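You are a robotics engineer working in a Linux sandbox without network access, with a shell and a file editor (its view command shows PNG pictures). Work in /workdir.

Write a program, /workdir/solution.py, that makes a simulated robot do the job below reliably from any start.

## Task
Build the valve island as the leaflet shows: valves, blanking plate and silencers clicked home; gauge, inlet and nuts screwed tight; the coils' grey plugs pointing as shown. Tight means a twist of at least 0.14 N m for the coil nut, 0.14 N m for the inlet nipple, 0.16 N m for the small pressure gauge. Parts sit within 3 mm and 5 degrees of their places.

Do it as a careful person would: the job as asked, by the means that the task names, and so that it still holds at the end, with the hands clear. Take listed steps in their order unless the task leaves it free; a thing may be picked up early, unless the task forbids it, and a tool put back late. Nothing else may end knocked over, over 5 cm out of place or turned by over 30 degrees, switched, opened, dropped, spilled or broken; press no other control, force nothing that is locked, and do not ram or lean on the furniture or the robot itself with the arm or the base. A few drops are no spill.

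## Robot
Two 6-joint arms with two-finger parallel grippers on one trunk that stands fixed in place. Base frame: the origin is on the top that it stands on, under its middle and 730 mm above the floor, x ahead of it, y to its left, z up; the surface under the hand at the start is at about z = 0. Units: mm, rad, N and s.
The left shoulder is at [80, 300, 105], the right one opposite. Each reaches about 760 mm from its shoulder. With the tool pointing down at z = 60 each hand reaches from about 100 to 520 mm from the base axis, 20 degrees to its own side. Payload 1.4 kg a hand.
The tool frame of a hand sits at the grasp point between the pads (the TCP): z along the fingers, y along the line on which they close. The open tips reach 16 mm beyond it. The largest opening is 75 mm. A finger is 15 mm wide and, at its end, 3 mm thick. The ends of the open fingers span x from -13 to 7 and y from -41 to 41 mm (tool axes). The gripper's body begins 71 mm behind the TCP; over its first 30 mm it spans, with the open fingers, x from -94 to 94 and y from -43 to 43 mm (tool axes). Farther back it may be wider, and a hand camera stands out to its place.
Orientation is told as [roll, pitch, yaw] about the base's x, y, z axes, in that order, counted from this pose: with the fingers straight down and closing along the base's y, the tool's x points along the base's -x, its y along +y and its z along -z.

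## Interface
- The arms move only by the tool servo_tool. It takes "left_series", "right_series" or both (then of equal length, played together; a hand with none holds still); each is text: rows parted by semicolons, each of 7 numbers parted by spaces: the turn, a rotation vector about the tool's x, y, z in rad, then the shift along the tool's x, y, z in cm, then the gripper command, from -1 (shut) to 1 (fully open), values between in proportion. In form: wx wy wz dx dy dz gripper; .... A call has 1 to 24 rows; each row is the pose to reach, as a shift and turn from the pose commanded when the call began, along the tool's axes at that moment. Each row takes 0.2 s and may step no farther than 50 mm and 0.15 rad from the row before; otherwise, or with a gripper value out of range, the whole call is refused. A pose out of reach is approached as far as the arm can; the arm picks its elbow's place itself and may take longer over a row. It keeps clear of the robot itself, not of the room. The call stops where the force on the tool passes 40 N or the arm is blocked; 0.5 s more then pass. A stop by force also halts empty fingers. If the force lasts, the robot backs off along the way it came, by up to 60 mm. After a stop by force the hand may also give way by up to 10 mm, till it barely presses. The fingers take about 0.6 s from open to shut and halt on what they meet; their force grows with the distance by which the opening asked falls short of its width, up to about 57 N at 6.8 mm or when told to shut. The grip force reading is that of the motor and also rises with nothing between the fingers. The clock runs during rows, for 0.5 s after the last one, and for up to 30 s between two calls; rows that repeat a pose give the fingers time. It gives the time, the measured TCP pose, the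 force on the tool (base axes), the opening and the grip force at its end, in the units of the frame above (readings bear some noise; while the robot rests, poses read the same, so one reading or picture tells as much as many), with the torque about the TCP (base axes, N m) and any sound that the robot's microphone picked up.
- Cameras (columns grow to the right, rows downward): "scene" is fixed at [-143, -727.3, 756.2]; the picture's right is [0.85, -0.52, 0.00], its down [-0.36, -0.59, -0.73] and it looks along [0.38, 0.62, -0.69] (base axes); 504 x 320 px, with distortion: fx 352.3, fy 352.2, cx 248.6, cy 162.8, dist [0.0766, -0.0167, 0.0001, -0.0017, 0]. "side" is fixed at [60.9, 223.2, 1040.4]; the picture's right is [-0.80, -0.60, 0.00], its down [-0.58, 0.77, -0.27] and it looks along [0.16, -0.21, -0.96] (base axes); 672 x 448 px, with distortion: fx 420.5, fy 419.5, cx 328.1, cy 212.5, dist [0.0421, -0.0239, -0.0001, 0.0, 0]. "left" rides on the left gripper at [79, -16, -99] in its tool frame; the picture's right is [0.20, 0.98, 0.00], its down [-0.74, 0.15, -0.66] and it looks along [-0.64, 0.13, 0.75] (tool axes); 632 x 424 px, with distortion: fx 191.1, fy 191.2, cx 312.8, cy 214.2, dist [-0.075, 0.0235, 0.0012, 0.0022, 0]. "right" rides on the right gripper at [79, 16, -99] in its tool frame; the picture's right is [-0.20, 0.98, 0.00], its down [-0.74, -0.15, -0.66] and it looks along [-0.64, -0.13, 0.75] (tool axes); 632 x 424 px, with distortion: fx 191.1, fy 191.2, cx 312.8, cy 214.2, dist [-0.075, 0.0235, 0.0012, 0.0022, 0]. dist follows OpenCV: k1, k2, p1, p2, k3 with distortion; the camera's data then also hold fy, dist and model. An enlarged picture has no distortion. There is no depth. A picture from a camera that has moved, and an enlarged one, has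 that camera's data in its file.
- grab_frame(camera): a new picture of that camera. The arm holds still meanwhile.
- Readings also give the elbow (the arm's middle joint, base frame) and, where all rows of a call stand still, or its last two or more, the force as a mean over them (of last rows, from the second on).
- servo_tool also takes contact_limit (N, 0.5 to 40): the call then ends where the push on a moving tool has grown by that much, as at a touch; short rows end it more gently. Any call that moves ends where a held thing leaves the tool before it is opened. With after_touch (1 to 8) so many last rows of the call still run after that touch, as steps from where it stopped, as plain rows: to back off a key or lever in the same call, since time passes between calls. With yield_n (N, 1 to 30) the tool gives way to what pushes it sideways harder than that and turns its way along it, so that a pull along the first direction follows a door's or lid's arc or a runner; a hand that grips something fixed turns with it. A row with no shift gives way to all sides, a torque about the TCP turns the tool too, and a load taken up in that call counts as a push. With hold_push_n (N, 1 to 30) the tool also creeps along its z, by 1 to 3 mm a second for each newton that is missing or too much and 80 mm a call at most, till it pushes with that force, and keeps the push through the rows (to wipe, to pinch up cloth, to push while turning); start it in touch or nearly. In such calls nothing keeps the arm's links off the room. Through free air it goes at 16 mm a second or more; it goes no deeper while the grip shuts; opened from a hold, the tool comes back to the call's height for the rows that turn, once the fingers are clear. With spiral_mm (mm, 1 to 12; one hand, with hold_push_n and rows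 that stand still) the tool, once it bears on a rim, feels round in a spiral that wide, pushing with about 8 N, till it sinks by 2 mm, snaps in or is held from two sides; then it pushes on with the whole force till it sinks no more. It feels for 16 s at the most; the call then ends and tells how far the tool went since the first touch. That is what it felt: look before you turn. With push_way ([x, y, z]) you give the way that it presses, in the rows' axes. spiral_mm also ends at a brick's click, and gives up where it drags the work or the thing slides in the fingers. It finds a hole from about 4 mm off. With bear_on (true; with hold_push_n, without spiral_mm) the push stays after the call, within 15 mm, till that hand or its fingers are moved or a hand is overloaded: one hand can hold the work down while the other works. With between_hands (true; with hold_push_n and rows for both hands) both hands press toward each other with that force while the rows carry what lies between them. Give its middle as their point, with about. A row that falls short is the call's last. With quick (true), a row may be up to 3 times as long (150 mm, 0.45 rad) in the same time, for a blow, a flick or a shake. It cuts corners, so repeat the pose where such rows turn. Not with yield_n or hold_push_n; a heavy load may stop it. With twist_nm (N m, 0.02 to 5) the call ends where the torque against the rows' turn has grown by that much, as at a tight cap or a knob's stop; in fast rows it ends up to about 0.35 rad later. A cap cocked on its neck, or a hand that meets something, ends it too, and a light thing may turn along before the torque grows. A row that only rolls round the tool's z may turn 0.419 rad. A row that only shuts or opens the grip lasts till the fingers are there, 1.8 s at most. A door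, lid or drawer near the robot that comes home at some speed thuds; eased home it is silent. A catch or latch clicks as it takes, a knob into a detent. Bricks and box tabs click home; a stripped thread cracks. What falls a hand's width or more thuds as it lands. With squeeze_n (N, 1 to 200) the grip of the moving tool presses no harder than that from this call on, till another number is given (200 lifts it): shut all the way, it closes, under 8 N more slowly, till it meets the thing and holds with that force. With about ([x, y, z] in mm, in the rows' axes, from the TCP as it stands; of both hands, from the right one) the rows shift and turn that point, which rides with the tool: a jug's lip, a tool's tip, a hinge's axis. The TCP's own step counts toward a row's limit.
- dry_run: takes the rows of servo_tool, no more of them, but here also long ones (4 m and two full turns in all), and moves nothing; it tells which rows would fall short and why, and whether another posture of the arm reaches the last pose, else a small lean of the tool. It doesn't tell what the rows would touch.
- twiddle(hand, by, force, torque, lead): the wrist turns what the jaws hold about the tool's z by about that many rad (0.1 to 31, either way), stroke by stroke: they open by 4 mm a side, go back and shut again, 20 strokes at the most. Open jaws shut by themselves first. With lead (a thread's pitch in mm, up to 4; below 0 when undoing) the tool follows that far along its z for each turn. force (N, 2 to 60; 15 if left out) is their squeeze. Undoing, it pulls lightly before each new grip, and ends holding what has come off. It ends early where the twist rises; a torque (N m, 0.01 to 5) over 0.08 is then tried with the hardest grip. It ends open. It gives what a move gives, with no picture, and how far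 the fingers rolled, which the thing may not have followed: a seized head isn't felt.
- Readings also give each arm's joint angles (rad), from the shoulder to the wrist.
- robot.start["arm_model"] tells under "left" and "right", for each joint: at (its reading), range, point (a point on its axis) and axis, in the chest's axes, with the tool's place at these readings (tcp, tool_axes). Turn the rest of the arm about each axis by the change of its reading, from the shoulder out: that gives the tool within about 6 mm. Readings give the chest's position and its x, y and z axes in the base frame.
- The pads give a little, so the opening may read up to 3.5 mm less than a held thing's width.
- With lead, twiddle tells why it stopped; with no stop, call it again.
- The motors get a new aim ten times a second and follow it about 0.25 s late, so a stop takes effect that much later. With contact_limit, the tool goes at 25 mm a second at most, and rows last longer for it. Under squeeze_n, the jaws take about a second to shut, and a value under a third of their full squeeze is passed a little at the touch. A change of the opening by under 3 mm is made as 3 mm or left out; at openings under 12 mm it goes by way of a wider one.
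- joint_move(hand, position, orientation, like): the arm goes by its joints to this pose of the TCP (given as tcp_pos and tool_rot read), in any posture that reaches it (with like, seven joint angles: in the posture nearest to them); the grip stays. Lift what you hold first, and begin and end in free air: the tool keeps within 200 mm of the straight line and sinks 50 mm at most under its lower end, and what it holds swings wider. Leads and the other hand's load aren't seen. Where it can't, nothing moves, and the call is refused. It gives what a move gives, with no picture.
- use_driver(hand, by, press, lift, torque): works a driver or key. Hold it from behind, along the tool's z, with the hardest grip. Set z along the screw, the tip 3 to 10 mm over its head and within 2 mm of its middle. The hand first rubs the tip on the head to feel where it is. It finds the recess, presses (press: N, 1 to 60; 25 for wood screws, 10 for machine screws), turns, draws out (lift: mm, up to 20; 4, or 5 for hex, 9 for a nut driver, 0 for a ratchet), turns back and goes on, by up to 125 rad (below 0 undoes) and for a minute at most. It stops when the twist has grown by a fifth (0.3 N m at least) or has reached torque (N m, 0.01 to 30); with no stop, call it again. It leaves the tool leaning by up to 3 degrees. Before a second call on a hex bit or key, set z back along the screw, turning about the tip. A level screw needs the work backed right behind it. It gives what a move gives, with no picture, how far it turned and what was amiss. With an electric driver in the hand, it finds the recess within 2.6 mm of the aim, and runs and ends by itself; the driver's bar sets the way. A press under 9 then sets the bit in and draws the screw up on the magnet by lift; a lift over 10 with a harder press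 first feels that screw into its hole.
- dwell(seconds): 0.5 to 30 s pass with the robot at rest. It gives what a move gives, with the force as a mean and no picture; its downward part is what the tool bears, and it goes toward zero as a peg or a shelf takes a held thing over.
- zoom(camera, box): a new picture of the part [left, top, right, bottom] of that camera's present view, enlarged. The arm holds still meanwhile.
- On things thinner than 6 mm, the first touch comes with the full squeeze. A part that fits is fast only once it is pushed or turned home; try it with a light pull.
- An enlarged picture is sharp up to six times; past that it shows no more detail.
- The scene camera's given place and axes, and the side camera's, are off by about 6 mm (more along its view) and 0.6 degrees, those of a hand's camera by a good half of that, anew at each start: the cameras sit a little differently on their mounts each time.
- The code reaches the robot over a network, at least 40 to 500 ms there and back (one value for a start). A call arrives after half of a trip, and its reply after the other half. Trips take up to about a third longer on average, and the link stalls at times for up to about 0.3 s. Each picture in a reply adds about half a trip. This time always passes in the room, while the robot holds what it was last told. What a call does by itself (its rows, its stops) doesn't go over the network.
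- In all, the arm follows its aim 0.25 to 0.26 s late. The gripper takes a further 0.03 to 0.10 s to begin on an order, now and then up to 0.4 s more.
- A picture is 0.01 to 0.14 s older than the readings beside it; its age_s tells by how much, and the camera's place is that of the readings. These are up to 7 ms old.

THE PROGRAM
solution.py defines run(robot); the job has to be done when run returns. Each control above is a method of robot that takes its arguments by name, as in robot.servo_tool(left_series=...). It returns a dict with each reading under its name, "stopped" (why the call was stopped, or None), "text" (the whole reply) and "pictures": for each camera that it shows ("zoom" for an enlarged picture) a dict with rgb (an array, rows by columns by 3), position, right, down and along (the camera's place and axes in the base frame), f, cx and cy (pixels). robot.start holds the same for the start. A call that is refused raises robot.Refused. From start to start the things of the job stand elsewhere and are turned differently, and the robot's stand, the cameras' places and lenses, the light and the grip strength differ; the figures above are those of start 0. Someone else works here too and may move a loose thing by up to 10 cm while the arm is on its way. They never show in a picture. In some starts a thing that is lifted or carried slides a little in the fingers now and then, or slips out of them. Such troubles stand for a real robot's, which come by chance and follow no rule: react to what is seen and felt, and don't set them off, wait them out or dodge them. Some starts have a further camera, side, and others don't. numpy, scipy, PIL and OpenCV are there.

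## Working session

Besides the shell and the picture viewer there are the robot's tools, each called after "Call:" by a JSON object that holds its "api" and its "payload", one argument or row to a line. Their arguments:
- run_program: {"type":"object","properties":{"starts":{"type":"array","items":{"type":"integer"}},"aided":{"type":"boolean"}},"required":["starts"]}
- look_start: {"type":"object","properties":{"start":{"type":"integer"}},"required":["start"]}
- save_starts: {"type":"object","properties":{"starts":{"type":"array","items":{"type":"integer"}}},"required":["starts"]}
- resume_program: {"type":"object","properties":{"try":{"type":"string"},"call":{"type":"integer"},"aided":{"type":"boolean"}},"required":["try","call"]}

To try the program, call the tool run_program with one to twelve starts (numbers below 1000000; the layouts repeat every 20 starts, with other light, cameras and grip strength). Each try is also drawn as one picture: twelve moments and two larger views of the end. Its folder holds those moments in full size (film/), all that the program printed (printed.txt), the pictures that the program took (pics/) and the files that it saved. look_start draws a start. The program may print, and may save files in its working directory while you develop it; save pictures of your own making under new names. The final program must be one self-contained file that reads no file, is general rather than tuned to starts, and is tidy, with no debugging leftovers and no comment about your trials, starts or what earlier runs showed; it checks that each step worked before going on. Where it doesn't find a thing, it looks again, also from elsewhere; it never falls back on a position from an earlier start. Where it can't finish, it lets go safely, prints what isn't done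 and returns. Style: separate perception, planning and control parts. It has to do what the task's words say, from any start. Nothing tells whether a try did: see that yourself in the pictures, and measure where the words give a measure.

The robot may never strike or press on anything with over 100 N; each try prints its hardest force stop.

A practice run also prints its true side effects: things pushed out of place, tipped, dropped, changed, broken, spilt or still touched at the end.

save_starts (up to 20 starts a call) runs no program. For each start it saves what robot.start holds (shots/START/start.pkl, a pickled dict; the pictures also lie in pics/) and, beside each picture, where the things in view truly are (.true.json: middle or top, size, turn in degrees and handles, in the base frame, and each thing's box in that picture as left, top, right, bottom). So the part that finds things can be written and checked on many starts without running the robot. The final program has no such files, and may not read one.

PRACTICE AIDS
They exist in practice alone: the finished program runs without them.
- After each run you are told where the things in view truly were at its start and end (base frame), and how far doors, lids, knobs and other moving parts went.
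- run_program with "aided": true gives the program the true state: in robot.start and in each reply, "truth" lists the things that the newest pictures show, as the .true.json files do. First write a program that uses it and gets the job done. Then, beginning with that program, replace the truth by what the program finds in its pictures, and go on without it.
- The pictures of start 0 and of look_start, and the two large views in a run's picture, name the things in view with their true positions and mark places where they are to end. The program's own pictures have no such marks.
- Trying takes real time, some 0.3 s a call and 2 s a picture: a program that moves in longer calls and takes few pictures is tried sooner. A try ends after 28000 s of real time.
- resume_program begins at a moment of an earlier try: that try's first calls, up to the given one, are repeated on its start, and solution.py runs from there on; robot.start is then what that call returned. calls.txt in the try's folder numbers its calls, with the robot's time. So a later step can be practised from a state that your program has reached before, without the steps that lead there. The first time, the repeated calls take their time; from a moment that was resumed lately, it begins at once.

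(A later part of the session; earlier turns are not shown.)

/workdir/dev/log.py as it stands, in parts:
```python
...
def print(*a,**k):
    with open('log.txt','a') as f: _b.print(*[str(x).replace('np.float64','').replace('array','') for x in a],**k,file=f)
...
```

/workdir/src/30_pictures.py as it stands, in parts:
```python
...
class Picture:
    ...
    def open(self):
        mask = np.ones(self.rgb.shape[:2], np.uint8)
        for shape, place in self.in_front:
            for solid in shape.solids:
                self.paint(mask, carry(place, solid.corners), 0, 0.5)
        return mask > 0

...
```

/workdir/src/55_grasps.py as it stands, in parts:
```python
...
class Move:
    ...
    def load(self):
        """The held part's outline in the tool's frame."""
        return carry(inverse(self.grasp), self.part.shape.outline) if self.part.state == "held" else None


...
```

```bash
cd /workdir/dev; python - <<'E'
import pickle,glob,numpy as np
R=sum([pickle.load(open(f,'rb')) for f in glob.glob('/tmp/aud_*.pkl')],[])
names='gauge nipple sil sil blue red plate green coil coil coil nut nut nut'.split()
np.set_printoptions(precision=2,suppress=True,linewidth=200)
for nm in dict.fromkeys(names):
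    for pres in (True,False):
        V=np.array([r[4:8] for r in R if names[r[2]]==nm and r[3]==pres])
        if not len(V): continue
        ok=V[:,1]>150; c=V[ok,0]/V[ok,1]; e=V[ok,2]/V[ok,3]
        print(nm,pres,len(V),ok.sum(),'area',np.percentile(V[:,1],[5,50]).round(),'col',np.percentile(c,[0,5,50,95,100]),'edge',np.percentile(e,[0,5,50,95,100]),'sum',np.percentile(c+2*e,[0,5,50,95,100]))
E
```

```text
gauge True 65 65 area [ 828. 2761.] col [0.64 0.75 0.82 0.89 0.9 ] edge [0.75 0.77 0.84 0.94 0.97] sum [2.22 2.35 2.51 2.7  2.82]
nipple True 60 60 area [376. 804.] col [0.1  0.32 0.57 0.72 0.77] edge [0.66 0.71 0.78 0.84 0.88] sum [1.64 1.79 2.09 2.37 2.49]
nipple False 5 5 area [482. 925.] col [-0.84 -0.83 -0.8  -0.64 -0.6 ] edge [0.14 0.14 0.16 0.2  0.21] sum [-0.52 -0.52 -0.51 -0.29 -0.27]
sil True 95 95 area [439. 897.] col [0.42 0.68 0.84 0.9  0.95] edge [0.61 0.69 0.8  0.86 0.88] sum [1.93 2.2  2.41 2.56 2.64]
sil False 35 35 area [434. 976.] col [-0.36 -0.24  0.27  0.79  0.84] edge [0.08 0.11 0.17 0.26 0.29] sum [0.   0.15 0.6  1.12 1.2 ]
blue True 46 46 area [ 967. 3157.] col [0.69 0.74 0.89 0.96 0.97] edge [0.69 0.7  0.8  0.91 0.92] sum [2.12 2.22 2.46 2.72 2.78]
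blue False 19 19 area [3783. 5085.] col [-0.96 -0.93 -0.88 -0.72 -0.7 ] edge [0.07 0.11 0.16 0.23 0.24] sum [-0.78 -0.74 -0.53 -0.31 -0.26]
red True 41 41 area [1841. 3519.] col [0.41 0.44 0.72 0.8  0.92] edge [0.67 0.71 0.78 0.84 0.86] sum [1.94 1.95 2.23 2.45 2.48]
red False 24 24 area [4331. 4742.] col [-1.   -1.   -0.96 -0.9  -0.89] edge [0.07 0.1  0.14 0.2  0.24] sum [-0.77 -0.77 -0.67 -0.57 -0.51]
plate True 36 36 area [3273. 4130.] col [0.64 0.85 0.92 0.98 0.98] edge [0.79 0.82 0.87 0.94 0.97] sum [2.28 2.52 2.68 2.79 2.81]
plate False 29 29 area [4043. 4403.] col [-0.91 -0.9  -0.76 -0.49 -0.47] edge [0.08 0.09 0.13 0.19 0.23] sum [-0.68 -0.66 -0.52 -0.12 -0.  ]
green True 31 31 area [1651. 3299.] col [0.24 0.4  0.7  0.86 0.9 ] edge [0.67 0.7  0.78 0.84 0.85] sum [1.75 1.82 2.24 2.48 2.5 ]
green False 34 34 area [3611. 4310.] col [-1.   -0.99 -0.97 -0.92 -0.9 ] edge [0.09 0.1  0.15 0.22 0.24] sum [-0.78 -0.76 -0.65 -0.53 -0.49]
coil True 67 67 area [2068. 2895.] col [0.42 0.56 0.79 0.89 0.9 ] edge [0.46 0.55 0.76 0.81 0.83] sum [1.56 1.73 2.24 2.46 2.55]
coil False 51 51 area [2280. 3235.] col [-0.93 -0.85 -0.63 -0.45 -0.43] edge [0.18 0.2  0.33 0.42 0.44] sum [-0.54 -0.44  0.05  0.34  0.39]
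nut True 24 24 area [628. 941.] col [0.6  0.63 0.73 0.85 0.88] edge [0.76 0.77 0.81 0.85 0.86] sum [2.2  2.22 2.36 2.45 2.5 ]
nut False 43 43 area [650. 960.] col [-0.88 -0.86 -0.77 -0.61  0.46] edge [0.21 0.23 0.35 0.49 0.64] sum [-0.35 -0.34 -0.06  0.25  1.74]
```

```bash
cd /workdir && wc -l src/* && cat src/62_cell.py
```

```text
    20 src/00_head.py
   153 src/10_geometry.py
   190 src/20_solids.py
   118 src/25_models.py
   116 src/27_kinds.py
   331 src/30_pictures.py
    87 src/35_calibration.py
   263 src/40_finding.py
   187 src/45_scene.py
   215 src/50_space.py
   316 src/55_grasps.py
    79 src/57_berth.py
   168 src/60_arm.py
   193 src/62_cell.py
   164 src/65_handling.py
   173 src/67_fitting.py
    90 src/68_screwing.py
   133 src/70_job.py
  2996 total
# ======================================================================================
# Control: both arms in the scene; looking round
# ======================================================================================

NEAR_BOX, WIDE_BOX = (130, 0, 490, 240), (66, 0, 566, 332)


class Cell:
    def __init__(self, robot):
        self.arms = [Arm(robot, "left"), Arm(robot, "right")]
        self.scene = Scene(self.arms)

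    def other(self, arm):
        return self.arms[arm is self.arms[0]]

    def relief(self, arm, without=(), added=()):
        idle = self.other(arm)
        parked = (PARKED_ARM, on_table(*idle.foot[:2], idle.parking[0]))
        return Relief([*self.scene.obstacles(without), *added, parked])

    def reliefs(self, without=(), added=()):
        return {arm: self.relief(arm, without, added) for arm in self.arms}

    def park(self, arm):
        if norm(arm.aim - arm.parking) > 0.05:
            self.travel(arm, arm.parking, self.relief(arm))

    def go(self, arm, joints, relief, load=None):
        self.park(self.other(arm))
        self.travel(arm, joints, relief, load)

    def travel(self, arm, joints, relief, load=None):
        path = None if joints is None else Route(arm, joints, relief, load).plan()
        if path is None:
            raise Setback("there is no free way")
        stopped = arm.follow(path, 35.0 if load is None else 20.0, hold=2)["stopped"]
        if stopped:
            raise Setback(f"the {arm.hand} arm was stopped: {stopped}")

    def set_opening(self, arm, opening):
        """Gives the empty hand another opening, at a height where its fingers meet nothing on their way."""
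        relief, postures = self.relief(arm), np.vstack([arm.aim, postures_over(arm, arm.tool, 10)])
        room = np.min([room_for(arm, postures, gap, relief) for gap in np.linspace(arm.gap, opening, 8)], (0, 1))
        chosen = np.minimum(room, 4).argmax()
        if chosen:
            self.travel(arm, postures[chosen], relief)
        arm.set_opening(opening)

    def photograph(self, arm, postures, targets, span):
        """Yields a picture of each target, from its posture."""
        relief = self.relief(arm)
        for index in tour(np.reshape(postures, (-1, 6)), arm.aim):
            with suppress(Setback):
                self.go(arm, postures[index], relief)
                yield arm.shoot(targets[index], span)

    def first_look(self, arm, aside):
        """Finds the camera on the hand; then pictures of the middle of the table and of the room."""
        def lookout(heading, out, height, lean, box):
            place = on_table(*arm.foot[:2], -arm.side * heading) @ shift(out, 0, height)
            arm.swing(arm.joints_for(place @ turn(Y, -lean) @ TOOL_DOWN), hold=2)
            return arm.shoot(box=box)

        arm.swing(folded(-0.2 * arm.side), hold=2)
        fingers = []
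        for opening in (20, OPEN):
            arm.set_opening(opening)
            fingers.insert(0, (arm.shoot(carry(arm.tool, [0, 0, -8]), 42), arm.gap))
        arm.mount = find_mount(fingers, arm.given_mount)
        pictures = [lookout(0.95 - aside, 215, 200, aside, NEAR_BOX),
                    lookout(0.7, 250, 230, 0.35 + aside, WIDE_BOX),
                    lookout(aside, 230, 230, 0.2, WIDE_BOX)]
        arm.swing(arm.parking)
        arm.gains = white_balance([arm.lens["rgb"], *(picture.rgb for picture in pictures)])
        for picture in pictures:
            picture.gains = arm.gains
        return pictures

    def find_room(self):
        """Finds the manifold and the furniture, roughly; returns the calibration begun with that."""
        scene = self.scene
        for arm in self.arms:
            arm.swing(arm.parking)
        for aside in (0.0, 0.15, -0.1):
            pictures = [self.first_look(arm, aside) for arm in self.arms]
            fits = [find_manifold(own[0]) for own in pictures]
            best = max(fits, key=lambda fit: fit.share)
            if best.share < 0.55:
                continue
            scene.manifold, calibration = Thing(MANIFOLD, levelled(best.place)), Calibration(self.arms)
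            for own, fit in zip(pictures, fits):
                if fit is best or (fit.share > 0.65 and MANIFOLD.apart(fit.place, best.place) < 90):
                    calibration.add(own[0], scene.manifold, fit)
            calibration.solve()
            if self.find_furniture([picture for own in pictures for picture in own[1:]]):
                return calibration, [picture for own in pictures for picture in own[1:]]
        raise Setback("the manifold and the boards are not in sight")

    def find_furniture(self, pictures):
        scene = self.scene
        for picture in pictures:
            picture.recalibrate()
        boards = [find_board(arm.side, [picture for picture in pictures if picture.arm is arm])
                  for arm in self.arms]
        if all(boards):
            scene.boards, scene.table = boards, find_table(boards, pictures)
            scene.leaflet = find_leaflet(pictures) or scene.leaflet
        return all(boards)

    def calibrate(self, arm, calibration):
        """Looks at the manifold from postures that differ as much as can be."""
        manifold, relief, postures, targets = self.scene.manifold, self.relief(arm), [], []
        for x, distance in grid_of([-60, 60], [200, 270]).reshape(-1, 2):
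            target = carry(manifold.place, [x, 0, TOP])
            found, _ = viewpoints(arm, target, distance, relief, (0.2, 0.5, 0.8))
            postures, targets = [*postures, *found], targets + [target] * len(found)
        chosen = spread_out(np.array(postures) * [2, 2, 2, 1.5, 1.5, 1], 10)
        for picture in self.photograph(arm, np.array(postures)[chosen], np.array(targets)[chosen], 90):
            fit = find_manifold(picture, manifold.place)
            if fit.share > 0.6:
                calibration.add(picture, manifold, fit)
                calibration.solve()

    def survey(self, arm, targets, views=2):
        """Wide pictures of places on the table, each from unlike sides."""
        relief, postures, aims = self.relief(arm), [], []
        for target in targets:
            found, sights = viewpoints(arm, target, 270, relief, (0.25, 0.5, 0.75))
            costs = 0.05 * np.abs(found[:, 5]) + 2 * relief.hides(target, sights)
            for bearing in RANDOM.random() * np.pi + circle_steps(views) if len(found) else ():
                best = (costs + norm(sights - unit(Z + 0.55 * turn(Z, bearing)[:3, 0]))).argmin()
                costs += 0.5 * (norm(sights - sights[best]) < 0.2)
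                postures.append(found[best])
                aims.append(target)
        return list(self.photograph(arm, postures, aims, 125))

    def survey_all(self):
        x, y, _ = np.mean([board.place[:3, 3] for board in self.scene.boards], 0)
        xs, outs = x + np.array([-85, 95]), np.array([100, 240, 380, 500])
        return [picture for arm in self.arms
                for picture in self.survey(arm, grid_of(xs, y + arm.side * outs, [10]).reshape(-1, 3))]

    def views_of(self, arm, point, distance, span, load=None):
        """Yields pictures of a point: from near where the arm is, then from elsewhere."""
        relief = self.relief(arm)
        postures, _ = viewpoints(arm, point, distance, relief, load=load)
        for index in spread_out(postures, 3, norm(postures - arm.aim).argmin()) if len(postures) else ():
            self.go(arm, postures[index], relief, load)
            yield arm.shoot(point, span)

    def find_manifold_again(self, arm, load=None):
        scene = self.scene
        for picture in self.views_of(arm, scene.manifold.centre, 240, 140, load):
            for near in (scene.manifold.place, None):
                fit = find_manifold(picture, near, scene.island)
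                if fit.share > 0.6:
                    return scene.move_manifold(levelled(fit.place))
        raise Setback("the manifold is not in sight")

    def look_round(self, spots):
        """Searches round one spot after the other; tells if no part is missing then."""
        for spot in spots:
            near, far = sorted(self.arms, key=lambda arm: norm(arm.foot - spot))
            self.scene.update(self.survey(near, [spot], 5) or self.survey(far, [spot], 5))
            if not self.scene.missing():
                return True
        return False

    def search(self, spots=()):
        """Looks for missing parts under these spots, then everywhere, then where that look didn't get to."""
        if not self.look_round([spot * [1, 1, 0] + 10 * Z for spot in spots]):
            pictures = self.survey_all()
            self.scene.update(pictures)
            if self.scene.missing():
                self.look_round(self.scene.blind_spots(pictures))

    def explore(self):
        """Calibrates both arms and finds everything on the table."""
        scene = self.scene
        calibration, wide = self.find_room()
        for arm in self.arms:
            self.calibrate(arm, calibration)
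        self.find_furniture(wide)
        pictures = self.survey_all()
        for picture, board in product(pictures + wide, scene.boards):
            fit = fit_edges(board.shape, board.place, [picture], (5, 3, 1.5, 0.8), information(8, 0.03))
            if fit.length > 400 and fit.share > 0.55:
                calibration.add(picture, board, fit)
        calibration.solve()
        for picture in pictures:
            picture.recalibrate()
        scene.update(pictures)
        scene.unexplored = []
```

```bash
cd /workdir && cat src/70_job.py && cat src/45_scene.py
```

```text
# ======================================================================================
# The job
# ======================================================================================

class Job:
    def __init__(self, cell):
        self.cell, self.scene, self.handler = cell, cell.scene, Handler(cell)

    def perform(self, move):
        """Carries one move out; after a setback, brings what is known up to date. Tells if it went well."""
        try:
            self.handler.pick(move)
            if move.seat:
                Fitter(self.handler, move).fit()
            else:
                self.handler.set_down(move)
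            return True
        except Setback as setback:
            self.recover(move, setback)
            return False
        finally:
            self.scene.move_manifold(levelled(self.scene.manifold.place))

    def recover(self, move, setback):
        move.arm.mishaps.append(move.arm.joints)
        for _ in range(4):
            print(f"{move.part.kind.name}: {setback}")
            try:
                return self.handler.recover(move, setback)
            except Setback as further:
                setback = further
        if move.part.state == "held":
            raise Stuck(f"the {move.part.kind.name} can't be put back")

    def berth_manifold(self):
        """Slides the manifold to where both arms work well on it, and clears its way for that."""
        unmovable, slides = set(), 0
        for tries in range(12):
            slide = slides < 3 and plan_slide(self.scene, self.cell.reliefs, unmovable)
            if not slide:
                return
            if slide.blockers:
                move = plan_removal(self.scene, slide.blockers[0], self.cell.reliefs, tries / 4, slide.swept)
                if move:
                    self.perform(move)
                else:
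                    unmovable.add(slide.blockers[0])
            else:
                slides += 1
                with suppress(Setback):
                    self.handler.slide_manifold(slide)

    def fill(self, seat):
        """Moves a part until it is home in the seat."""
        scene, setbacks = self.scene, 0
        for arm in self.cell.arms:
            arm.mishaps = []
        for _ in range(24):
            if not scene.loose(seat.kind):
                self.cell.search()
            terms = scene, seat, self.cell.reliefs, 0.1 + setbacks
            move = plan_toward(*terms)
            if not move:
                setbacks += 2
                self.cell.search([part.centre for part in scene.loose(seat.kind)])
                self.berth_manifold()
                move = plan_toward(*terms) or plan_room(*terms) or plan_rescue(*terms)
            setbacks += not (move and self.perform(move))
            if seat not in scene.empty_seats():
                return
            if setbacks > 16:
                break
        raise Stuck(f"the {seat.kind.name} can't be fitted")

    def check_over(self, seat, fast):
        """Looks at a seat's part and takes it home again if need be; tells if it was left alone."""
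        for tries in range(4):
            part = self.scene.occupant(seat)
            if not part:
                return True
            move = plan_hold(self.scene, part, self.cell.reliefs, tries)
            if not move:
                break
            try:
                fitter = Fitter(self.handler, move, fast)
                self.handler.hover(move, move.goal)
                return not fitter.make_sure() and not tries
            except Setback as setback:
                self.recover(move, setback)
        raise Stuck(f"the {seat.kind.name} can't be checked")

    def straighten_coils(self):
        """Turns back each coil that its nut has dragged round, and tightens that nut again."""
        for coil, nut in zip(seats_of(COIL_KIND), seats_of(NUT_KIND)):
            for _ in range(2):
                if self.check_over(coil, fast=True):
                    break
                self.check_over(nut, fast=False)

    def build(self):
        self.cell.explore()
        for _ in range(2):
            if self.scene.missing():
                self.cell.search()
        self.berth_manifold()
        for _ in range(2):
            for seat in self.scene.empty_seats():
                self.fill(seat)
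            self.straighten_coils()
            if not self.scene.empty_seats():
                return
        raise Stuck("parts don't stay in their seats")

    def stand_clear(self):
        for arm in self.cell.arms:
            if arm.opening == 0:
                with suppress(Setback):
                    self.handler.let_go(arm)
        for _, arm in product(range(3), self.cell.arms):
            with suppress(Setback):
                self.cell.park(arm)


def run(robot):
    job = Job(Cell(robot))
    try:
        job.build()
        print("The valve island is built.")
    except Exception as trouble:
        left = ", ".join(seat.kind.name for seat in job.scene.empty_seats())
        print(f"Not done: {trouble}. Still to be fitted: {left or 'nothing else'}.")
    finally:
        job.stand_clear()
# ======================================================================================
# Perception: what is known of the scene
# ======================================================================================

def prior_in(frame, shift_spread, turn_spread):
    """Spreads told in another frame (its pose in the thing's), as information on the thing's pose."""
    back = frame[:3, :3].T
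    rates = np.block([[back, back @ np.cross(np.eye(3), frame[:3, 3]).T], [np.zeros((3, 3)), back]])
    return rates.T @ information(shift_spread, turn_spread) @ rates


def levelled_part(kind, place):
    """The pose with the nearest way of resting taken exactly, if it is close to one."""
    ups = carry(turn(Z, circle_steps(min(kind.shape.folds, 360))), [*kind.ups, -Z]).reshape(-1, 3) @ place[:3, :3].T
    up, centre = ups[ups[:, 2].argmax()], pose(position=carry(place, kind.shape.centre))
    return centre @ aligning(up, Z) @ inverse(centre) @ place if up[2] > np.cos(0.08) else place


def squared(kind, place):
    """Turns a round part about its own axis so that its x points as far up as it can."""
    lies = kind.shape.folds > 24 and np.hypot(*place[2, :2]) > 0.1
    return place @ turn(Z, np.arctan2(place[2, 1], place[2, 0]) * lies)


@lru_cache(2)
def island_with(seats):
    return joined([(MANIFOLD, np.eye(4)), *[(seat.kind.shape, seat.centred) for seat in seats]])


def fit_held(part, tool, picture, others):
    """Fits a part between the fingers, where it can only slide or pivot along the pads."""
    prior = prior_in(inverse(part.place) @ tool, [3, 0.5, 3], [0.015, 0.08, 0.015])
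    picture.expect(others)

    def fit(start):
        found = fit_edges(part.shape, start, [picture], (2, 1.2, 0.6, 0.35, 0.25), prior, expected=part.place)
        return judge(part.shape, found, [picture])

    pivots = tool @ shift(0, 0, 8) @ turn(Y, 0.09 * np.arange(-3, 4)) @ shift(0, 0, -8) @ inverse(tool)
    best = max(map(fit, pivots @ part.place), key=lambda fit: fit.score)
    if best.share < 0.65:
        steps = RANDOM.normal(size=(300, 6)) * [4, 0.3, 4, 0.01, 0.2, 0.01]
        starts = tool @ as_pose(steps) @ inverse(tool) @ part.place
        starts, _ = climb(part.shape, starts, [picture], [(10, 2, 0.5), (4, 30, 0.5)], np.repeat([1.5, 0.03], 3))
        best = max(best, *map(fit, starts), key=lambda fit: fit.score)
    return best


class Scene:
    def __init__(self, arms):
        self.feet = [Thing(FOOT_PLATE, shift(*arm.base)) for arm in arms]
        self.barriers = [Thing(POLE, np.eye(4)), *[Thing(FOOT_GUARD, foot.place) for foot in self.feet]]
        self.boards, self.leaflet, self.table, self.manifold = [], None, None, None
        self.parts, self.clutter = [], np.zeros((0, 3))
        self.unexplored = [Thing(block(100, 800, -800, 800, 80), np.eye(4))]

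    @property
    def furniture(self):
        return [*self.feet, *self.boards, *[thing for thing in [self.leaflet] if thing]]

    def having(self, state):
        return [part for part in self.parts if part.state == state]

    def loose(self, kind):
        return [part for part in self.having("loose") if part.kind is kind]

    def occupant(self, seat):
        return next((part for part in self.having("fitted") if part.seat is seat), None)

    def empty_seats(self):
        return [seat for seat in SEATS if not self.occupant(seat)]

    @property
    def island(self):
        """The manifold's shape with all that is fitted to it."""
        return island_with(tuple(part.seat for part in self.having("fitted")))

    def things(self, without=()):
        """All that stands on the table."""
        things = [*self.furniture, self.manifold, *self.having("loose"), *self.having("fitted")]
        return [thing for thing in things if thing and thing not in without]

    def around(self, point, reach, without=()):
        return [thing for thing in self.things(without)
                if norm(thing.centre - point) < thing.shape.radius + reach]

    def obstacles(self, without=()):
        walls = [Thing(wall, self.table.place) for wall in WALLS if self.table]
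        return [*self.things(without), *self.barriers, *walls, *self.unexplored]

    def missing(self):
        return NEEDED - Counter(part.kind for part in self.parts)

    def move_manifold(self, place):
        for part in self.having("fitted"):
            part.place = place @ inverse(self.manifold.place) @ part.place
        self.manifold.place = place

    def fit_island(self, picture):
        """Fits the manifold, with all that is on it, near its known pose."""
        near = [part for part in self.having("loose") if norm(part.centre - self.manifold.centre) < 200]
        others = [*self.having("held"), *near]
        prior = information([10, 10, 4], [0.01, 0.01, 0.04])
        fits = [fit_edges(self.island, self.manifold.place, [picture], widths, prior, others)
                for widths in ((1.5, 0.8, 0.5, 0.3), (5, 3, 1.5, 0.8, 0.5, 0.3))]
        if max(fit.share for fit in fits) < 0.5:
            fits += [fit_edges(self.island, moved(self.manifold.place, 6 * way), [picture],
                               (4, 2, 1, 0.5, 0.3), prior, others) for way in (X, Y, Z, -X, -Y, -Z)]
        return max(fits, key=lambda fit: fit.share)

    def fit_seated(self, part, picture):
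        """Fits a part on the axis of its seat, anywhere between its first touch and home."""
        near, home = self.around(part.centre, 80, [part]), self.manifold.place @ part.seat.centred
        picture.expect(near)
        yaws = {NIPPLE_KIND: [np.pi / 6], COIL_KIND: circle_steps(24)[1:]}.get(part.kind, [])
        starts = [home @ shift(0, 0, height) for height in np.arange(0, part.seat.travel + 1, 3.5)]
        starts += [home @ turn(Z, yaw) for yaw in yaws]
        prior = information([0.3, 0.3, 4], [0.005, 0.005, 0.2])
        fits = [fit_edges(part.shape, start, [picture], (2, 1.2, 0.7, 0.4), prior, near) for start in starts]
        return max((judge(part.shape, fit, [picture]) for fit in fits), key=lambda fit: fit.score)

    def ground(self):
        """What loose parts may lie on."""
        return Relief([*self.furniture, self.manifold, *self.having("fitted")])

    def lay(self, part, place):
        """Notes that a part lies loose at about this pose."""
        place = squared(part.kind, levelled_part(part.kind, place))
        gap = support_gap(part.kind.body, place, self.ground())
        part.place, part.state, part.seat = moved(place, -gap * (-8 < gap < 3.5) * Z), "loose", None

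    def refit(self, part, pictures, margin=1.0):
        """Fits a part that rests near its known pose."""
        near = self.around(part.centre, 80, [part])
        for picture in pictures:
            picture.expect(near)
        starts = [fit_edges(part.shape, moved(part.place, 3 * way), pictures, (2.5, 1.3),
                            information(4, 0.015), near).place for way in (0 * X, X, -X, Y, -Y)]
        starts = np.array([part.place, *starts])
        starts = starts[part.shape.unlike(starts, 0.7, 6)]
        fit = fit_part(part.kind, starts, pictures, near, (1.5, 0.8, 0.4), margin)
        if fit.share < 0.8:
            spread = np.repeat([3.0, 0.1], 3)
            starts, _ = climb(part.shape, part.place[None], pictures, [(6, 200, 1), (3, 40, 0.5)], spread)
            other = fit_part(part.kind, starts, pictures, near, (2.5, 1.5, 0.8, 0.4), margin)
            fit = max(fit, other, key=lambda fit: fit.score)
        return fit

    def blind_spots(self, pictures):
        """Spots that cover what these pictures leave unseen within the arms' reach, nearest the manifold first."""
        ground, feet = self.ground(), np.array([foot.place[:3, 3] for foot in self.feet])
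        cells = grid_of(np.arange(100, 600, 10.0), np.arange(30 - TABLE_WIDTH / 2, TABLE_WIDTH / 2 - 20, 10), [0.0])
        cells = cells.reshape(-1, 3) + self.table.place[1, 3] * Y
        cells[:, 2] = ground.height(cells) + 8
        out = norm(cells[:, None] - feet).min(1)
        cells, views = cells[(out > 100) & (out < 530) & (cells[:, 2] < 60)], 0
        for picture in pictures:
            _, seen = picture.evidence(carry(inverse(picture.camera), cells), STEEL)
            views += seen & ~ground.hides(cells, unit(picture.camera[:3, 3] - cells))
        cells, spots = cells[np.broadcast_to(views, len(cells)) < 3], []
        while len(cells):
            spots.append(cells[(norm(cells - self.manifold.centre) + 40 * RANDOM.random(len(cells))).argmin()])
            cells = cells[norm(cells - spots[-1]) > 90]
        return spots

    def update(self, pictures):
        """Checks the loose parts that these pictures show, and searches them for missing ones."""
        for part in self.having("loose"):
            near = self.around(part.centre, 60, [part])
            views = best_views(pictures, part.centre, 0.7 * part.shape.radius, 3, near)
            if len(views) >= 2:
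                fit = self.refit(part, views)
                part.place = fit.place
                if not certain(fit):
                    self.parts.remove(part)
        known = self.things()
        for picture in pictures:
            picture.expect(known)
        ground = self.ground()
        far, middle, _ = self.table.place[:3, 3]
        colours = ColourMap(pictures, ground, (60, middle - TABLE_WIDTH / 2), (far, middle + TABLE_WIDTH / 2))
        self.parts += find_parts(self.missing(), pictures, colours, ground, known)
        for part in self.having("loose"):
            self.lay(part, part.place)
        if self.unexplored:
            cells = colours.clutter()
            self.clutter = cells[Relief(self.things()).height(cells, 5) <= cells[:, 2] + 1]
```

```bash
cd /workdir && cat src/65_handling.py src/67_fitting.py
```

```text
# ======================================================================================
# Control: sliding the manifold; picking parts up and setting them down
# ======================================================================================

SLIDING_FORCE, SLIDING_TORQUE, SLIDING_LIFT, SLIDING_LEVER = 5.0, 350.0, 8.0, 75.0


class Handler:
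    def __init__(self, cell):
        self.cell, self.scene = cell, cell.scene

    def slide_manifold(self, slide):
        arm, manifold, relief = slide.arm, self.scene.manifold, self.cell.relief(slide.arm)
        self.cell.set_opening(arm, OPEN)
        self.cell.go(arm, hover_over(arm, manifold.place @ slide.grasp, relief, LIFT, 10), relief)
        fit = self.scene.fit_island(arm.shoot(manifold.centre, 80))
        if fit.share > 0.6 and MANIFOLD.apart(fit.place, manifold.place) < 10:
            tools = fit.place @ inverse(slide.path[0]) @ slide.path @ slide.grasp
            arm.glide(moved(tools[0], 0.8 * LIFT * Z))
            arm.glide(tools[0])
            arm.set_opening(0, squeeze_n=200)
            if arm.gap > 0.9 * MANIFOLD_WIDTH:
                self.drag(arm, tools)
            self.scene.move_manifold(levelled(arm.tool @ inverse(slide.grasp)))
            self.release(arm, OPEN)
        self.cell.find_manifold_again(arm)

    @staticmethod
    def drag(arm, tools):
        """Goes through the poses in a few stages, each led against the table's friction."""
        def remaining(tool):
            """The shift to the pose, and the turn as a way at the lever of the manifold's friction."""
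            return np.r_[tool[:3, 3] - arm.tool[:3, 3], SLIDING_LEVER * yaw_of(tool @ inverse(arm.tool))]

        effort = 1.0
        for stage in np.array_split(tools[1:], 3) + [tools[-1:]]:
            way = remaining(stage[-1])
            way /= max(norm(way), 3)
            lead = arm.lead_for(arm.joints_for(stage[-1]), effort * SLIDING_FORCE * way[:3] + SLIDING_LIFT * Z,
                                effort * SLIDING_TORQUE * way[3] * Z)
            if arm.trace(stage, 8.0, lead)["stopped"]:
                return
            effort = np.clip(effort + remaining(stage[-1]) @ way / 20, 0.3, 2.5)

    def hover(self, move, place, least=LIFT):
        """Goes to over the grasp of the part at that pose, with the part or to take it."""
        arm, relief = move.arm, self.cell.relief(move.arm)
        if move.part.state != "held":
            self.cell.set_opening(arm, opening_for(move.width, move.play))
        self.cell.go(arm, hover_over(arm, place @ move.grasp, relief, least, 9, move.load), relief, move.load)
        arm.anchor()

    def look_closely(self, arm, part):
        """The part's pose as this hand sees it; a look-alike turn has to show from several sides."""
        span = 1.3 * part.shape.radius + 12
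        picture = arm.shoot(part.centre, span)
        fit = self.scene.refit(part, [picture], 1.0 if part.confirmed else 0.02)
        if not certain(fit):
            raise Lost(part)
        if part.shape.apart(part.place, fit.place) < 20:
            return fit.place
        self.scene.lay(part, fit.place)
        pictures = [picture, *self.cell.views_of(arm, part.centre, 170, span)]
        self.scene.lay(part, self.scene.refit(part, pictures, 0.0).place)
        part.confirmed = True
        raise Setback(f"the {part.kind.name} lies otherwise than thought")

    def approach(self, move):
        """Opens the hand over the part; returns the pose at which to take it."""
        arm, part, planned = move.arm, move.part, move.part.place
        self.hover(move, planned)
        seen = self.look_closely(arm, part)
        self.scene.lay(part, seen)
        apart, tool = part.shape.apart(planned, part.place), part.shape.nearest(part.place, planned) @ move.grasp
        if apart > 14 or apart > 6 and np.isinf(
                strain(arm, tool[None], np.array([move.width]), self.cell.relief(arm, [part]), play=move.play)[0]):
            raise Setback(f"the grasp doesn't suit the {part.kind.name} as it lies")
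        return part.shape.nearest(levelled_part(part.kind, seen), planned)

    def close_on(self, move, place):
        """Goes down along the pads and shuts the fingers on the part at that pose."""
        arm, tool = move.arm, place @ move.grasp
        arm.glide(moved(tool, min(LIFT, arm.tool[2, 3] - tool[2, 3] - 3) * way_out(tool)))
        stopped = arm.glide(tool)["stopped"]
        if stopped:
            arm.rise(LIFT)
            raise Setback(f"the {arm.hand} arm was stopped: {stopped}")
        arm.set_opening(0, squeeze_n=200)
        if not -4 < arm.gap - move.width < 3.5:
            self.release(arm, opening_for(max(move.width, arm.gap), move.play))
            raise Lost(move.part)
        move.part.state, move.part.confirmed = "held", False

    def pick(self, move):
        arm, move.origin = move.arm, self.approach(move)
        self.close_on(move, move.origin)
        lifted = moved(move.origin @ move.grasp, LIFT * Z)
        arm.glide(lifted)
        if not move.holds:
            raise Lost(move.part)
        if arm.tool[2, 3] < lifted[2, 3] - LIFT / 2:
            self.scene.lay(move.part, move.origin)
            self.release(arm, opening_for(move.width, move.play))
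            raise Setback(f"the {move.part.kind.name} doesn't come up")

    def see_held(self, move, picture):
        """Measures how the part sits in the hand."""
        arm, part = move.arm, move.part
        part.place = arm.tool @ inverse(move.grasp)
        if not move.holds:
            raise Lost(part)
        fit = fit_held(part, arm.tool, picture, self.scene.around(part.centre, 100))
        if fit.share > 0.45:
            part.place, move.grasp = fit.place, inverse(fit.place) @ arm.tool

    def set_down(self, move):
        arm, part = move.arm, move.part
        self.hover(move, move.goal, 15)
        centre = carry(arm.tool @ inverse(move.grasp), part.shape.centre)
        self.see_held(move, arm.shoot(centre, 1.3 * part.shape.radius + 5))
        tool = move.goal @ move.grasp
        arm.glide(moved(tool, 12 * Z))
        for depth in (4, 8, 12):
            arm.glide(moved(tool, -depth * Z), 5.0)
            if arm.tool[2, 3] > tool[2, 3] - depth + 1.5:
                break
        arm.glide(moved(tool, (arm.tool[2, 3] - tool[2, 3]) * Z), 5.0)
        self.scene.lay(part, move.rest)
        self.release(arm, opening_for(move.width, 2), opening_for(move.width, 2), opening_for(move.width, 5.5))

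    @staticmethod
    def release(arm, *openings):
        """Opens, in steps where a part may have to settle between the fingers, and rises."""
        arm.relax()
        for opening in openings:
            arm.set_opening(opening)
        arm.rise(LIFT)

    def let_go(self, arm):
        """Lowers whatever the hand holds until it bears on something, and opens."""
        while arm.gap > 4 and arm.tool[2, 3] > TIP + 10:
            goal = moved(arm.tool, -10 * Z)
            arm.glide(goal, 5.0)
            if arm.tool[2, 3] > goal[2, 3] + 4:
                break
        self.release(arm, opening_for(arm.gap, 5))

    def recover(self, move, setback):
        """Puts a held part back where it came from, and looks for what is not where it was."""
        arm, part = move.arm, move.part
        lost = setback.thing if isinstance(setback, Lost) else None
        if part.state == "held":
            part.place = arm.tool @ inverse(move.grasp)
            arm.relax()
            arm.rise(max(LIFT, move.seat.travel + 10 if move.seat else 0))
        if lost is self.scene.manifold:
            self.cell.find_manifold_again(arm, move.load)
        if part.state == "held" and move.holds:
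            move.goal = move.rest = move.origin
            self.set_down(move)
        elif part.state == "held" or lost is part:
            self.cell.set_opening(arm, OPEN)
            self.scene.parts.remove(part)
            self.cell.search([part.centre])
# ======================================================================================
# Control: fitting a held part to its seat
# ======================================================================================

RUN_UP = 18.0                                            # the stroke begins this far over the mouth
RUN_IN = np.array([10, 10, 10, 12, 12, 12]) * 1e-3       # and this much farther back in each joint
MOUTH = 1.3                                              # a part this far below its first touch is in
NUT_DRAG = 0.02                                          # a coil is set this far ahead of its nut's drag


class Fitter:
    """Takes one held part home."""

    def __init__(self, handler, move, fast=False):
        self.handler, self.cell, self.scene = handler, handler.cell, handler.scene
        self.move, self.arm, self.part, self.seat = move, move.arm, move.part, move.seat
        self.way = turn(Z, NUT_DRAG * (self.part.kind is COIL_KIND)) @ inverse(self.frame) @ move.goal
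        self.aside = np.zeros(2)          # by which the strokes aim off, to land right
        self.fast = fast                  # it has snapped in, got tight, or gone down
        move.play = SEAT_PLAY

    @property
    def frame(self):
        return self.scene.manifold.place @ self.seat.centred

    @property
    def standing(self):
        """The part's pose in its seat's frame, with look-alike turns taken out."""
        return inverse(self.frame) @ self.arm.tool @ inverse(self.move.grasp) @ inverse(self.way)

    def tool_for(self, height, aside=(0, 0)):
        return self.frame @ shift(*aside, height) @ self.way @ self.move.grasp

    def sight(self):
        """Measures part and manifold in one picture; returns the part's shift from its seat."""
        picture = self.arm.shoot(carry(self.frame, [0, 0, 8 + self.standing[2, 3] / 2]), 50)
        self.handler.see_held(self.move, picture)
        self.sight_manifold(picture)
        return self.standing[:3, 3]

    def sight_manifold(self, picture):
        fit = self.scene.fit_island(picture)
        if fit.share < 0.5:
            raise Lost(self.scene.manifold)
        self.scene.move_manifold(fit.place)

    def stroke(self, aside):
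        """Comes down onto the seat with every joint under way, so that the stroke repeats."""
        arm, travel = self.arm, self.seat.travel
        heights = np.r_[np.linspace(travel + RUN_UP, travel + 1.5, 12), travel - np.arange(1, 9)]
        path = arm.joints_for(np.array([self.tool_for(height, aside) for height in heights]))
        reached = joint_margin(path) > 0
        if not reached[9:].all():
            raise Setback("the seat is out of reach")
        path[:9][~reached[:9]] = path[reached.argmax()]
        path += np.sign(path[0] - path[11]) * RUN_IN * np.clip(1 - np.arange(len(path)) / 11, 0, 1)[:, None]
        if self.standing[2, 3] < travel + 5:
            arm.rise(0.6 * RUN_UP)
        arm.glide(arm.tool_at(path[0]))
        arm.trace(arm.tool_at(path[1:]), 4.0)

    def feel_round(self):
        arm = self.arm
        arm.relax()
        arm.play([arm.aim] * 2, hold_push_n=6, spiral_mm=3, push_way=[float(part) for part in -arm.tool[2, :3]])
        arm.take_up()

    def enter(self):
        """Strokes, each corrected by where the last one landed, till the part is in the mouth."""
        def inside():
            depth = self.seat.travel - MOUTH - height
            return depth > 0 and norm(off) < 2 + depth

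        self.sight()
        for strokes in range(8):
            before = self.scene.manifold.place.copy()
            self.stroke(self.aside)
            if not self.move.holds:
                return
            *off, height = self.sight()
            if inside():
                return
            self.aside -= np.array(off) * min(0.9, (3 if strokes else 6) / norm(off))
            if norm(off) < 3 and strokes:
                self.feel_round()
                *off, height = self.sight()
                if inside():
                    return
            self.scene.move_manifold(before)
        raise Setback(f"the {self.part.kind.name} doesn't enter")

    def push(self, force):
        arm = self.arm
        goal = arm.joints_for(self.tool_for(self.standing[2, 3] - 1))
        lead = arm.lead_for(goal, -force * self.frame[:3, 2], point=carry(self.frame, [0, 0, 20]))
        arm.swing(goal + lead, pace=6.0, hold=2)

    def click_in(self):
        self.arm.heard = ""
        for force in (8, 15, 21, 26, 29, 31):
            self.push(force)
            if "click" in self.arm.heard or "snap" in self.arm.heard:
                return True
            self.sight()
        return False

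    def slide_on(self):
        for _ in range(6):
            self.arm.glide(self.tool_for(max(self.standing[2, 3] - 16, -3), self.aside), 5.0)
            if self.sight()[2] < 3.2:
                return True
        return False

    def make_fast(self):
        """Takes the part from the mouth of its seat home, and lets go."""
        part, width = self.part, self.move.width
        try:
            if self.move.holds and self.seat.way == "screw":
                width = max(width, self.seat.wrench[1])
                self.fast |= Screwer(self).screw_in()
            elif self.move.holds:
                self.fast |= self.click_in() if self.seat.way == "click" else self.slide_on()
        except Setback as setback:
            print(f"{part.kind.name}: {setback}")
        part.place, part.state, part.seat = self.frame @ self.way, "fitted", self.seat
        self.handler.release(self.arm, opening_for(width, SEAT_PLAY))

    def pictures(self):
        yield self.arm.shoot(self.part.centre, 50)
        yield from self.cell.views_of(self.arm, self.part.centre, 150, 50)

    def inspect(self):
        """How the part stands in its seat, as the first picture that shows it there tells."""
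        for picture in self.pictures():
            try:
                self.sight_manifold(picture)
            except Lost:
                self.cell.find_manifold_again(self.arm)
                continue
            fit = self.scene.fit_seated(self.part, picture)
            if fit.share > 0.55 and fit.share + fit.colour / 2 > 0.5:
                return inverse(self.frame) @ self.part.shape.nearest(fit.place, self.frame)
        raise Lost(self.part)

    def is_home(self, place):
        if self.seat.way == "slide":
            return place[2, 3] < 2.5 and abs(yaw_of(place)) < 0.055
        return self.fast and place[2, 3] < (5 if self.seat.way == "click" else 2.5)

    def fit(self):
        self.handler.hover(self.move, self.move.goal, self.seat.travel + 12)
        self.enter()
        self.make_fast()
        self.make_sure()

    def make_sure(self):
        """Takes hold of the part again while it isn't seen to be home; tells if that was needed."""
        for retakes in range(3):
            if self.is_home(self.inspect()):
                return retakes > 0
            self.handler.hover(self.move, self.frame @ self.way)
            place = self.inspect()
            if self.is_home(place):
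                return retakes > 0
            self.handler.close_on(self.move, self.frame @ place @ self.way)
            if not self.fast and place[2, 3] > self.seat.travel - MOUTH:
                self.enter()
            self.make_fast()
        if self.seat.way == "click" and not self.fast:
            raise Lost(self.part)
        if not (self.fast and self.inspect()[2, 3] < 4):
            raise Stuck(f"the {self.part.kind.name} doesn't go home")
        return True
```

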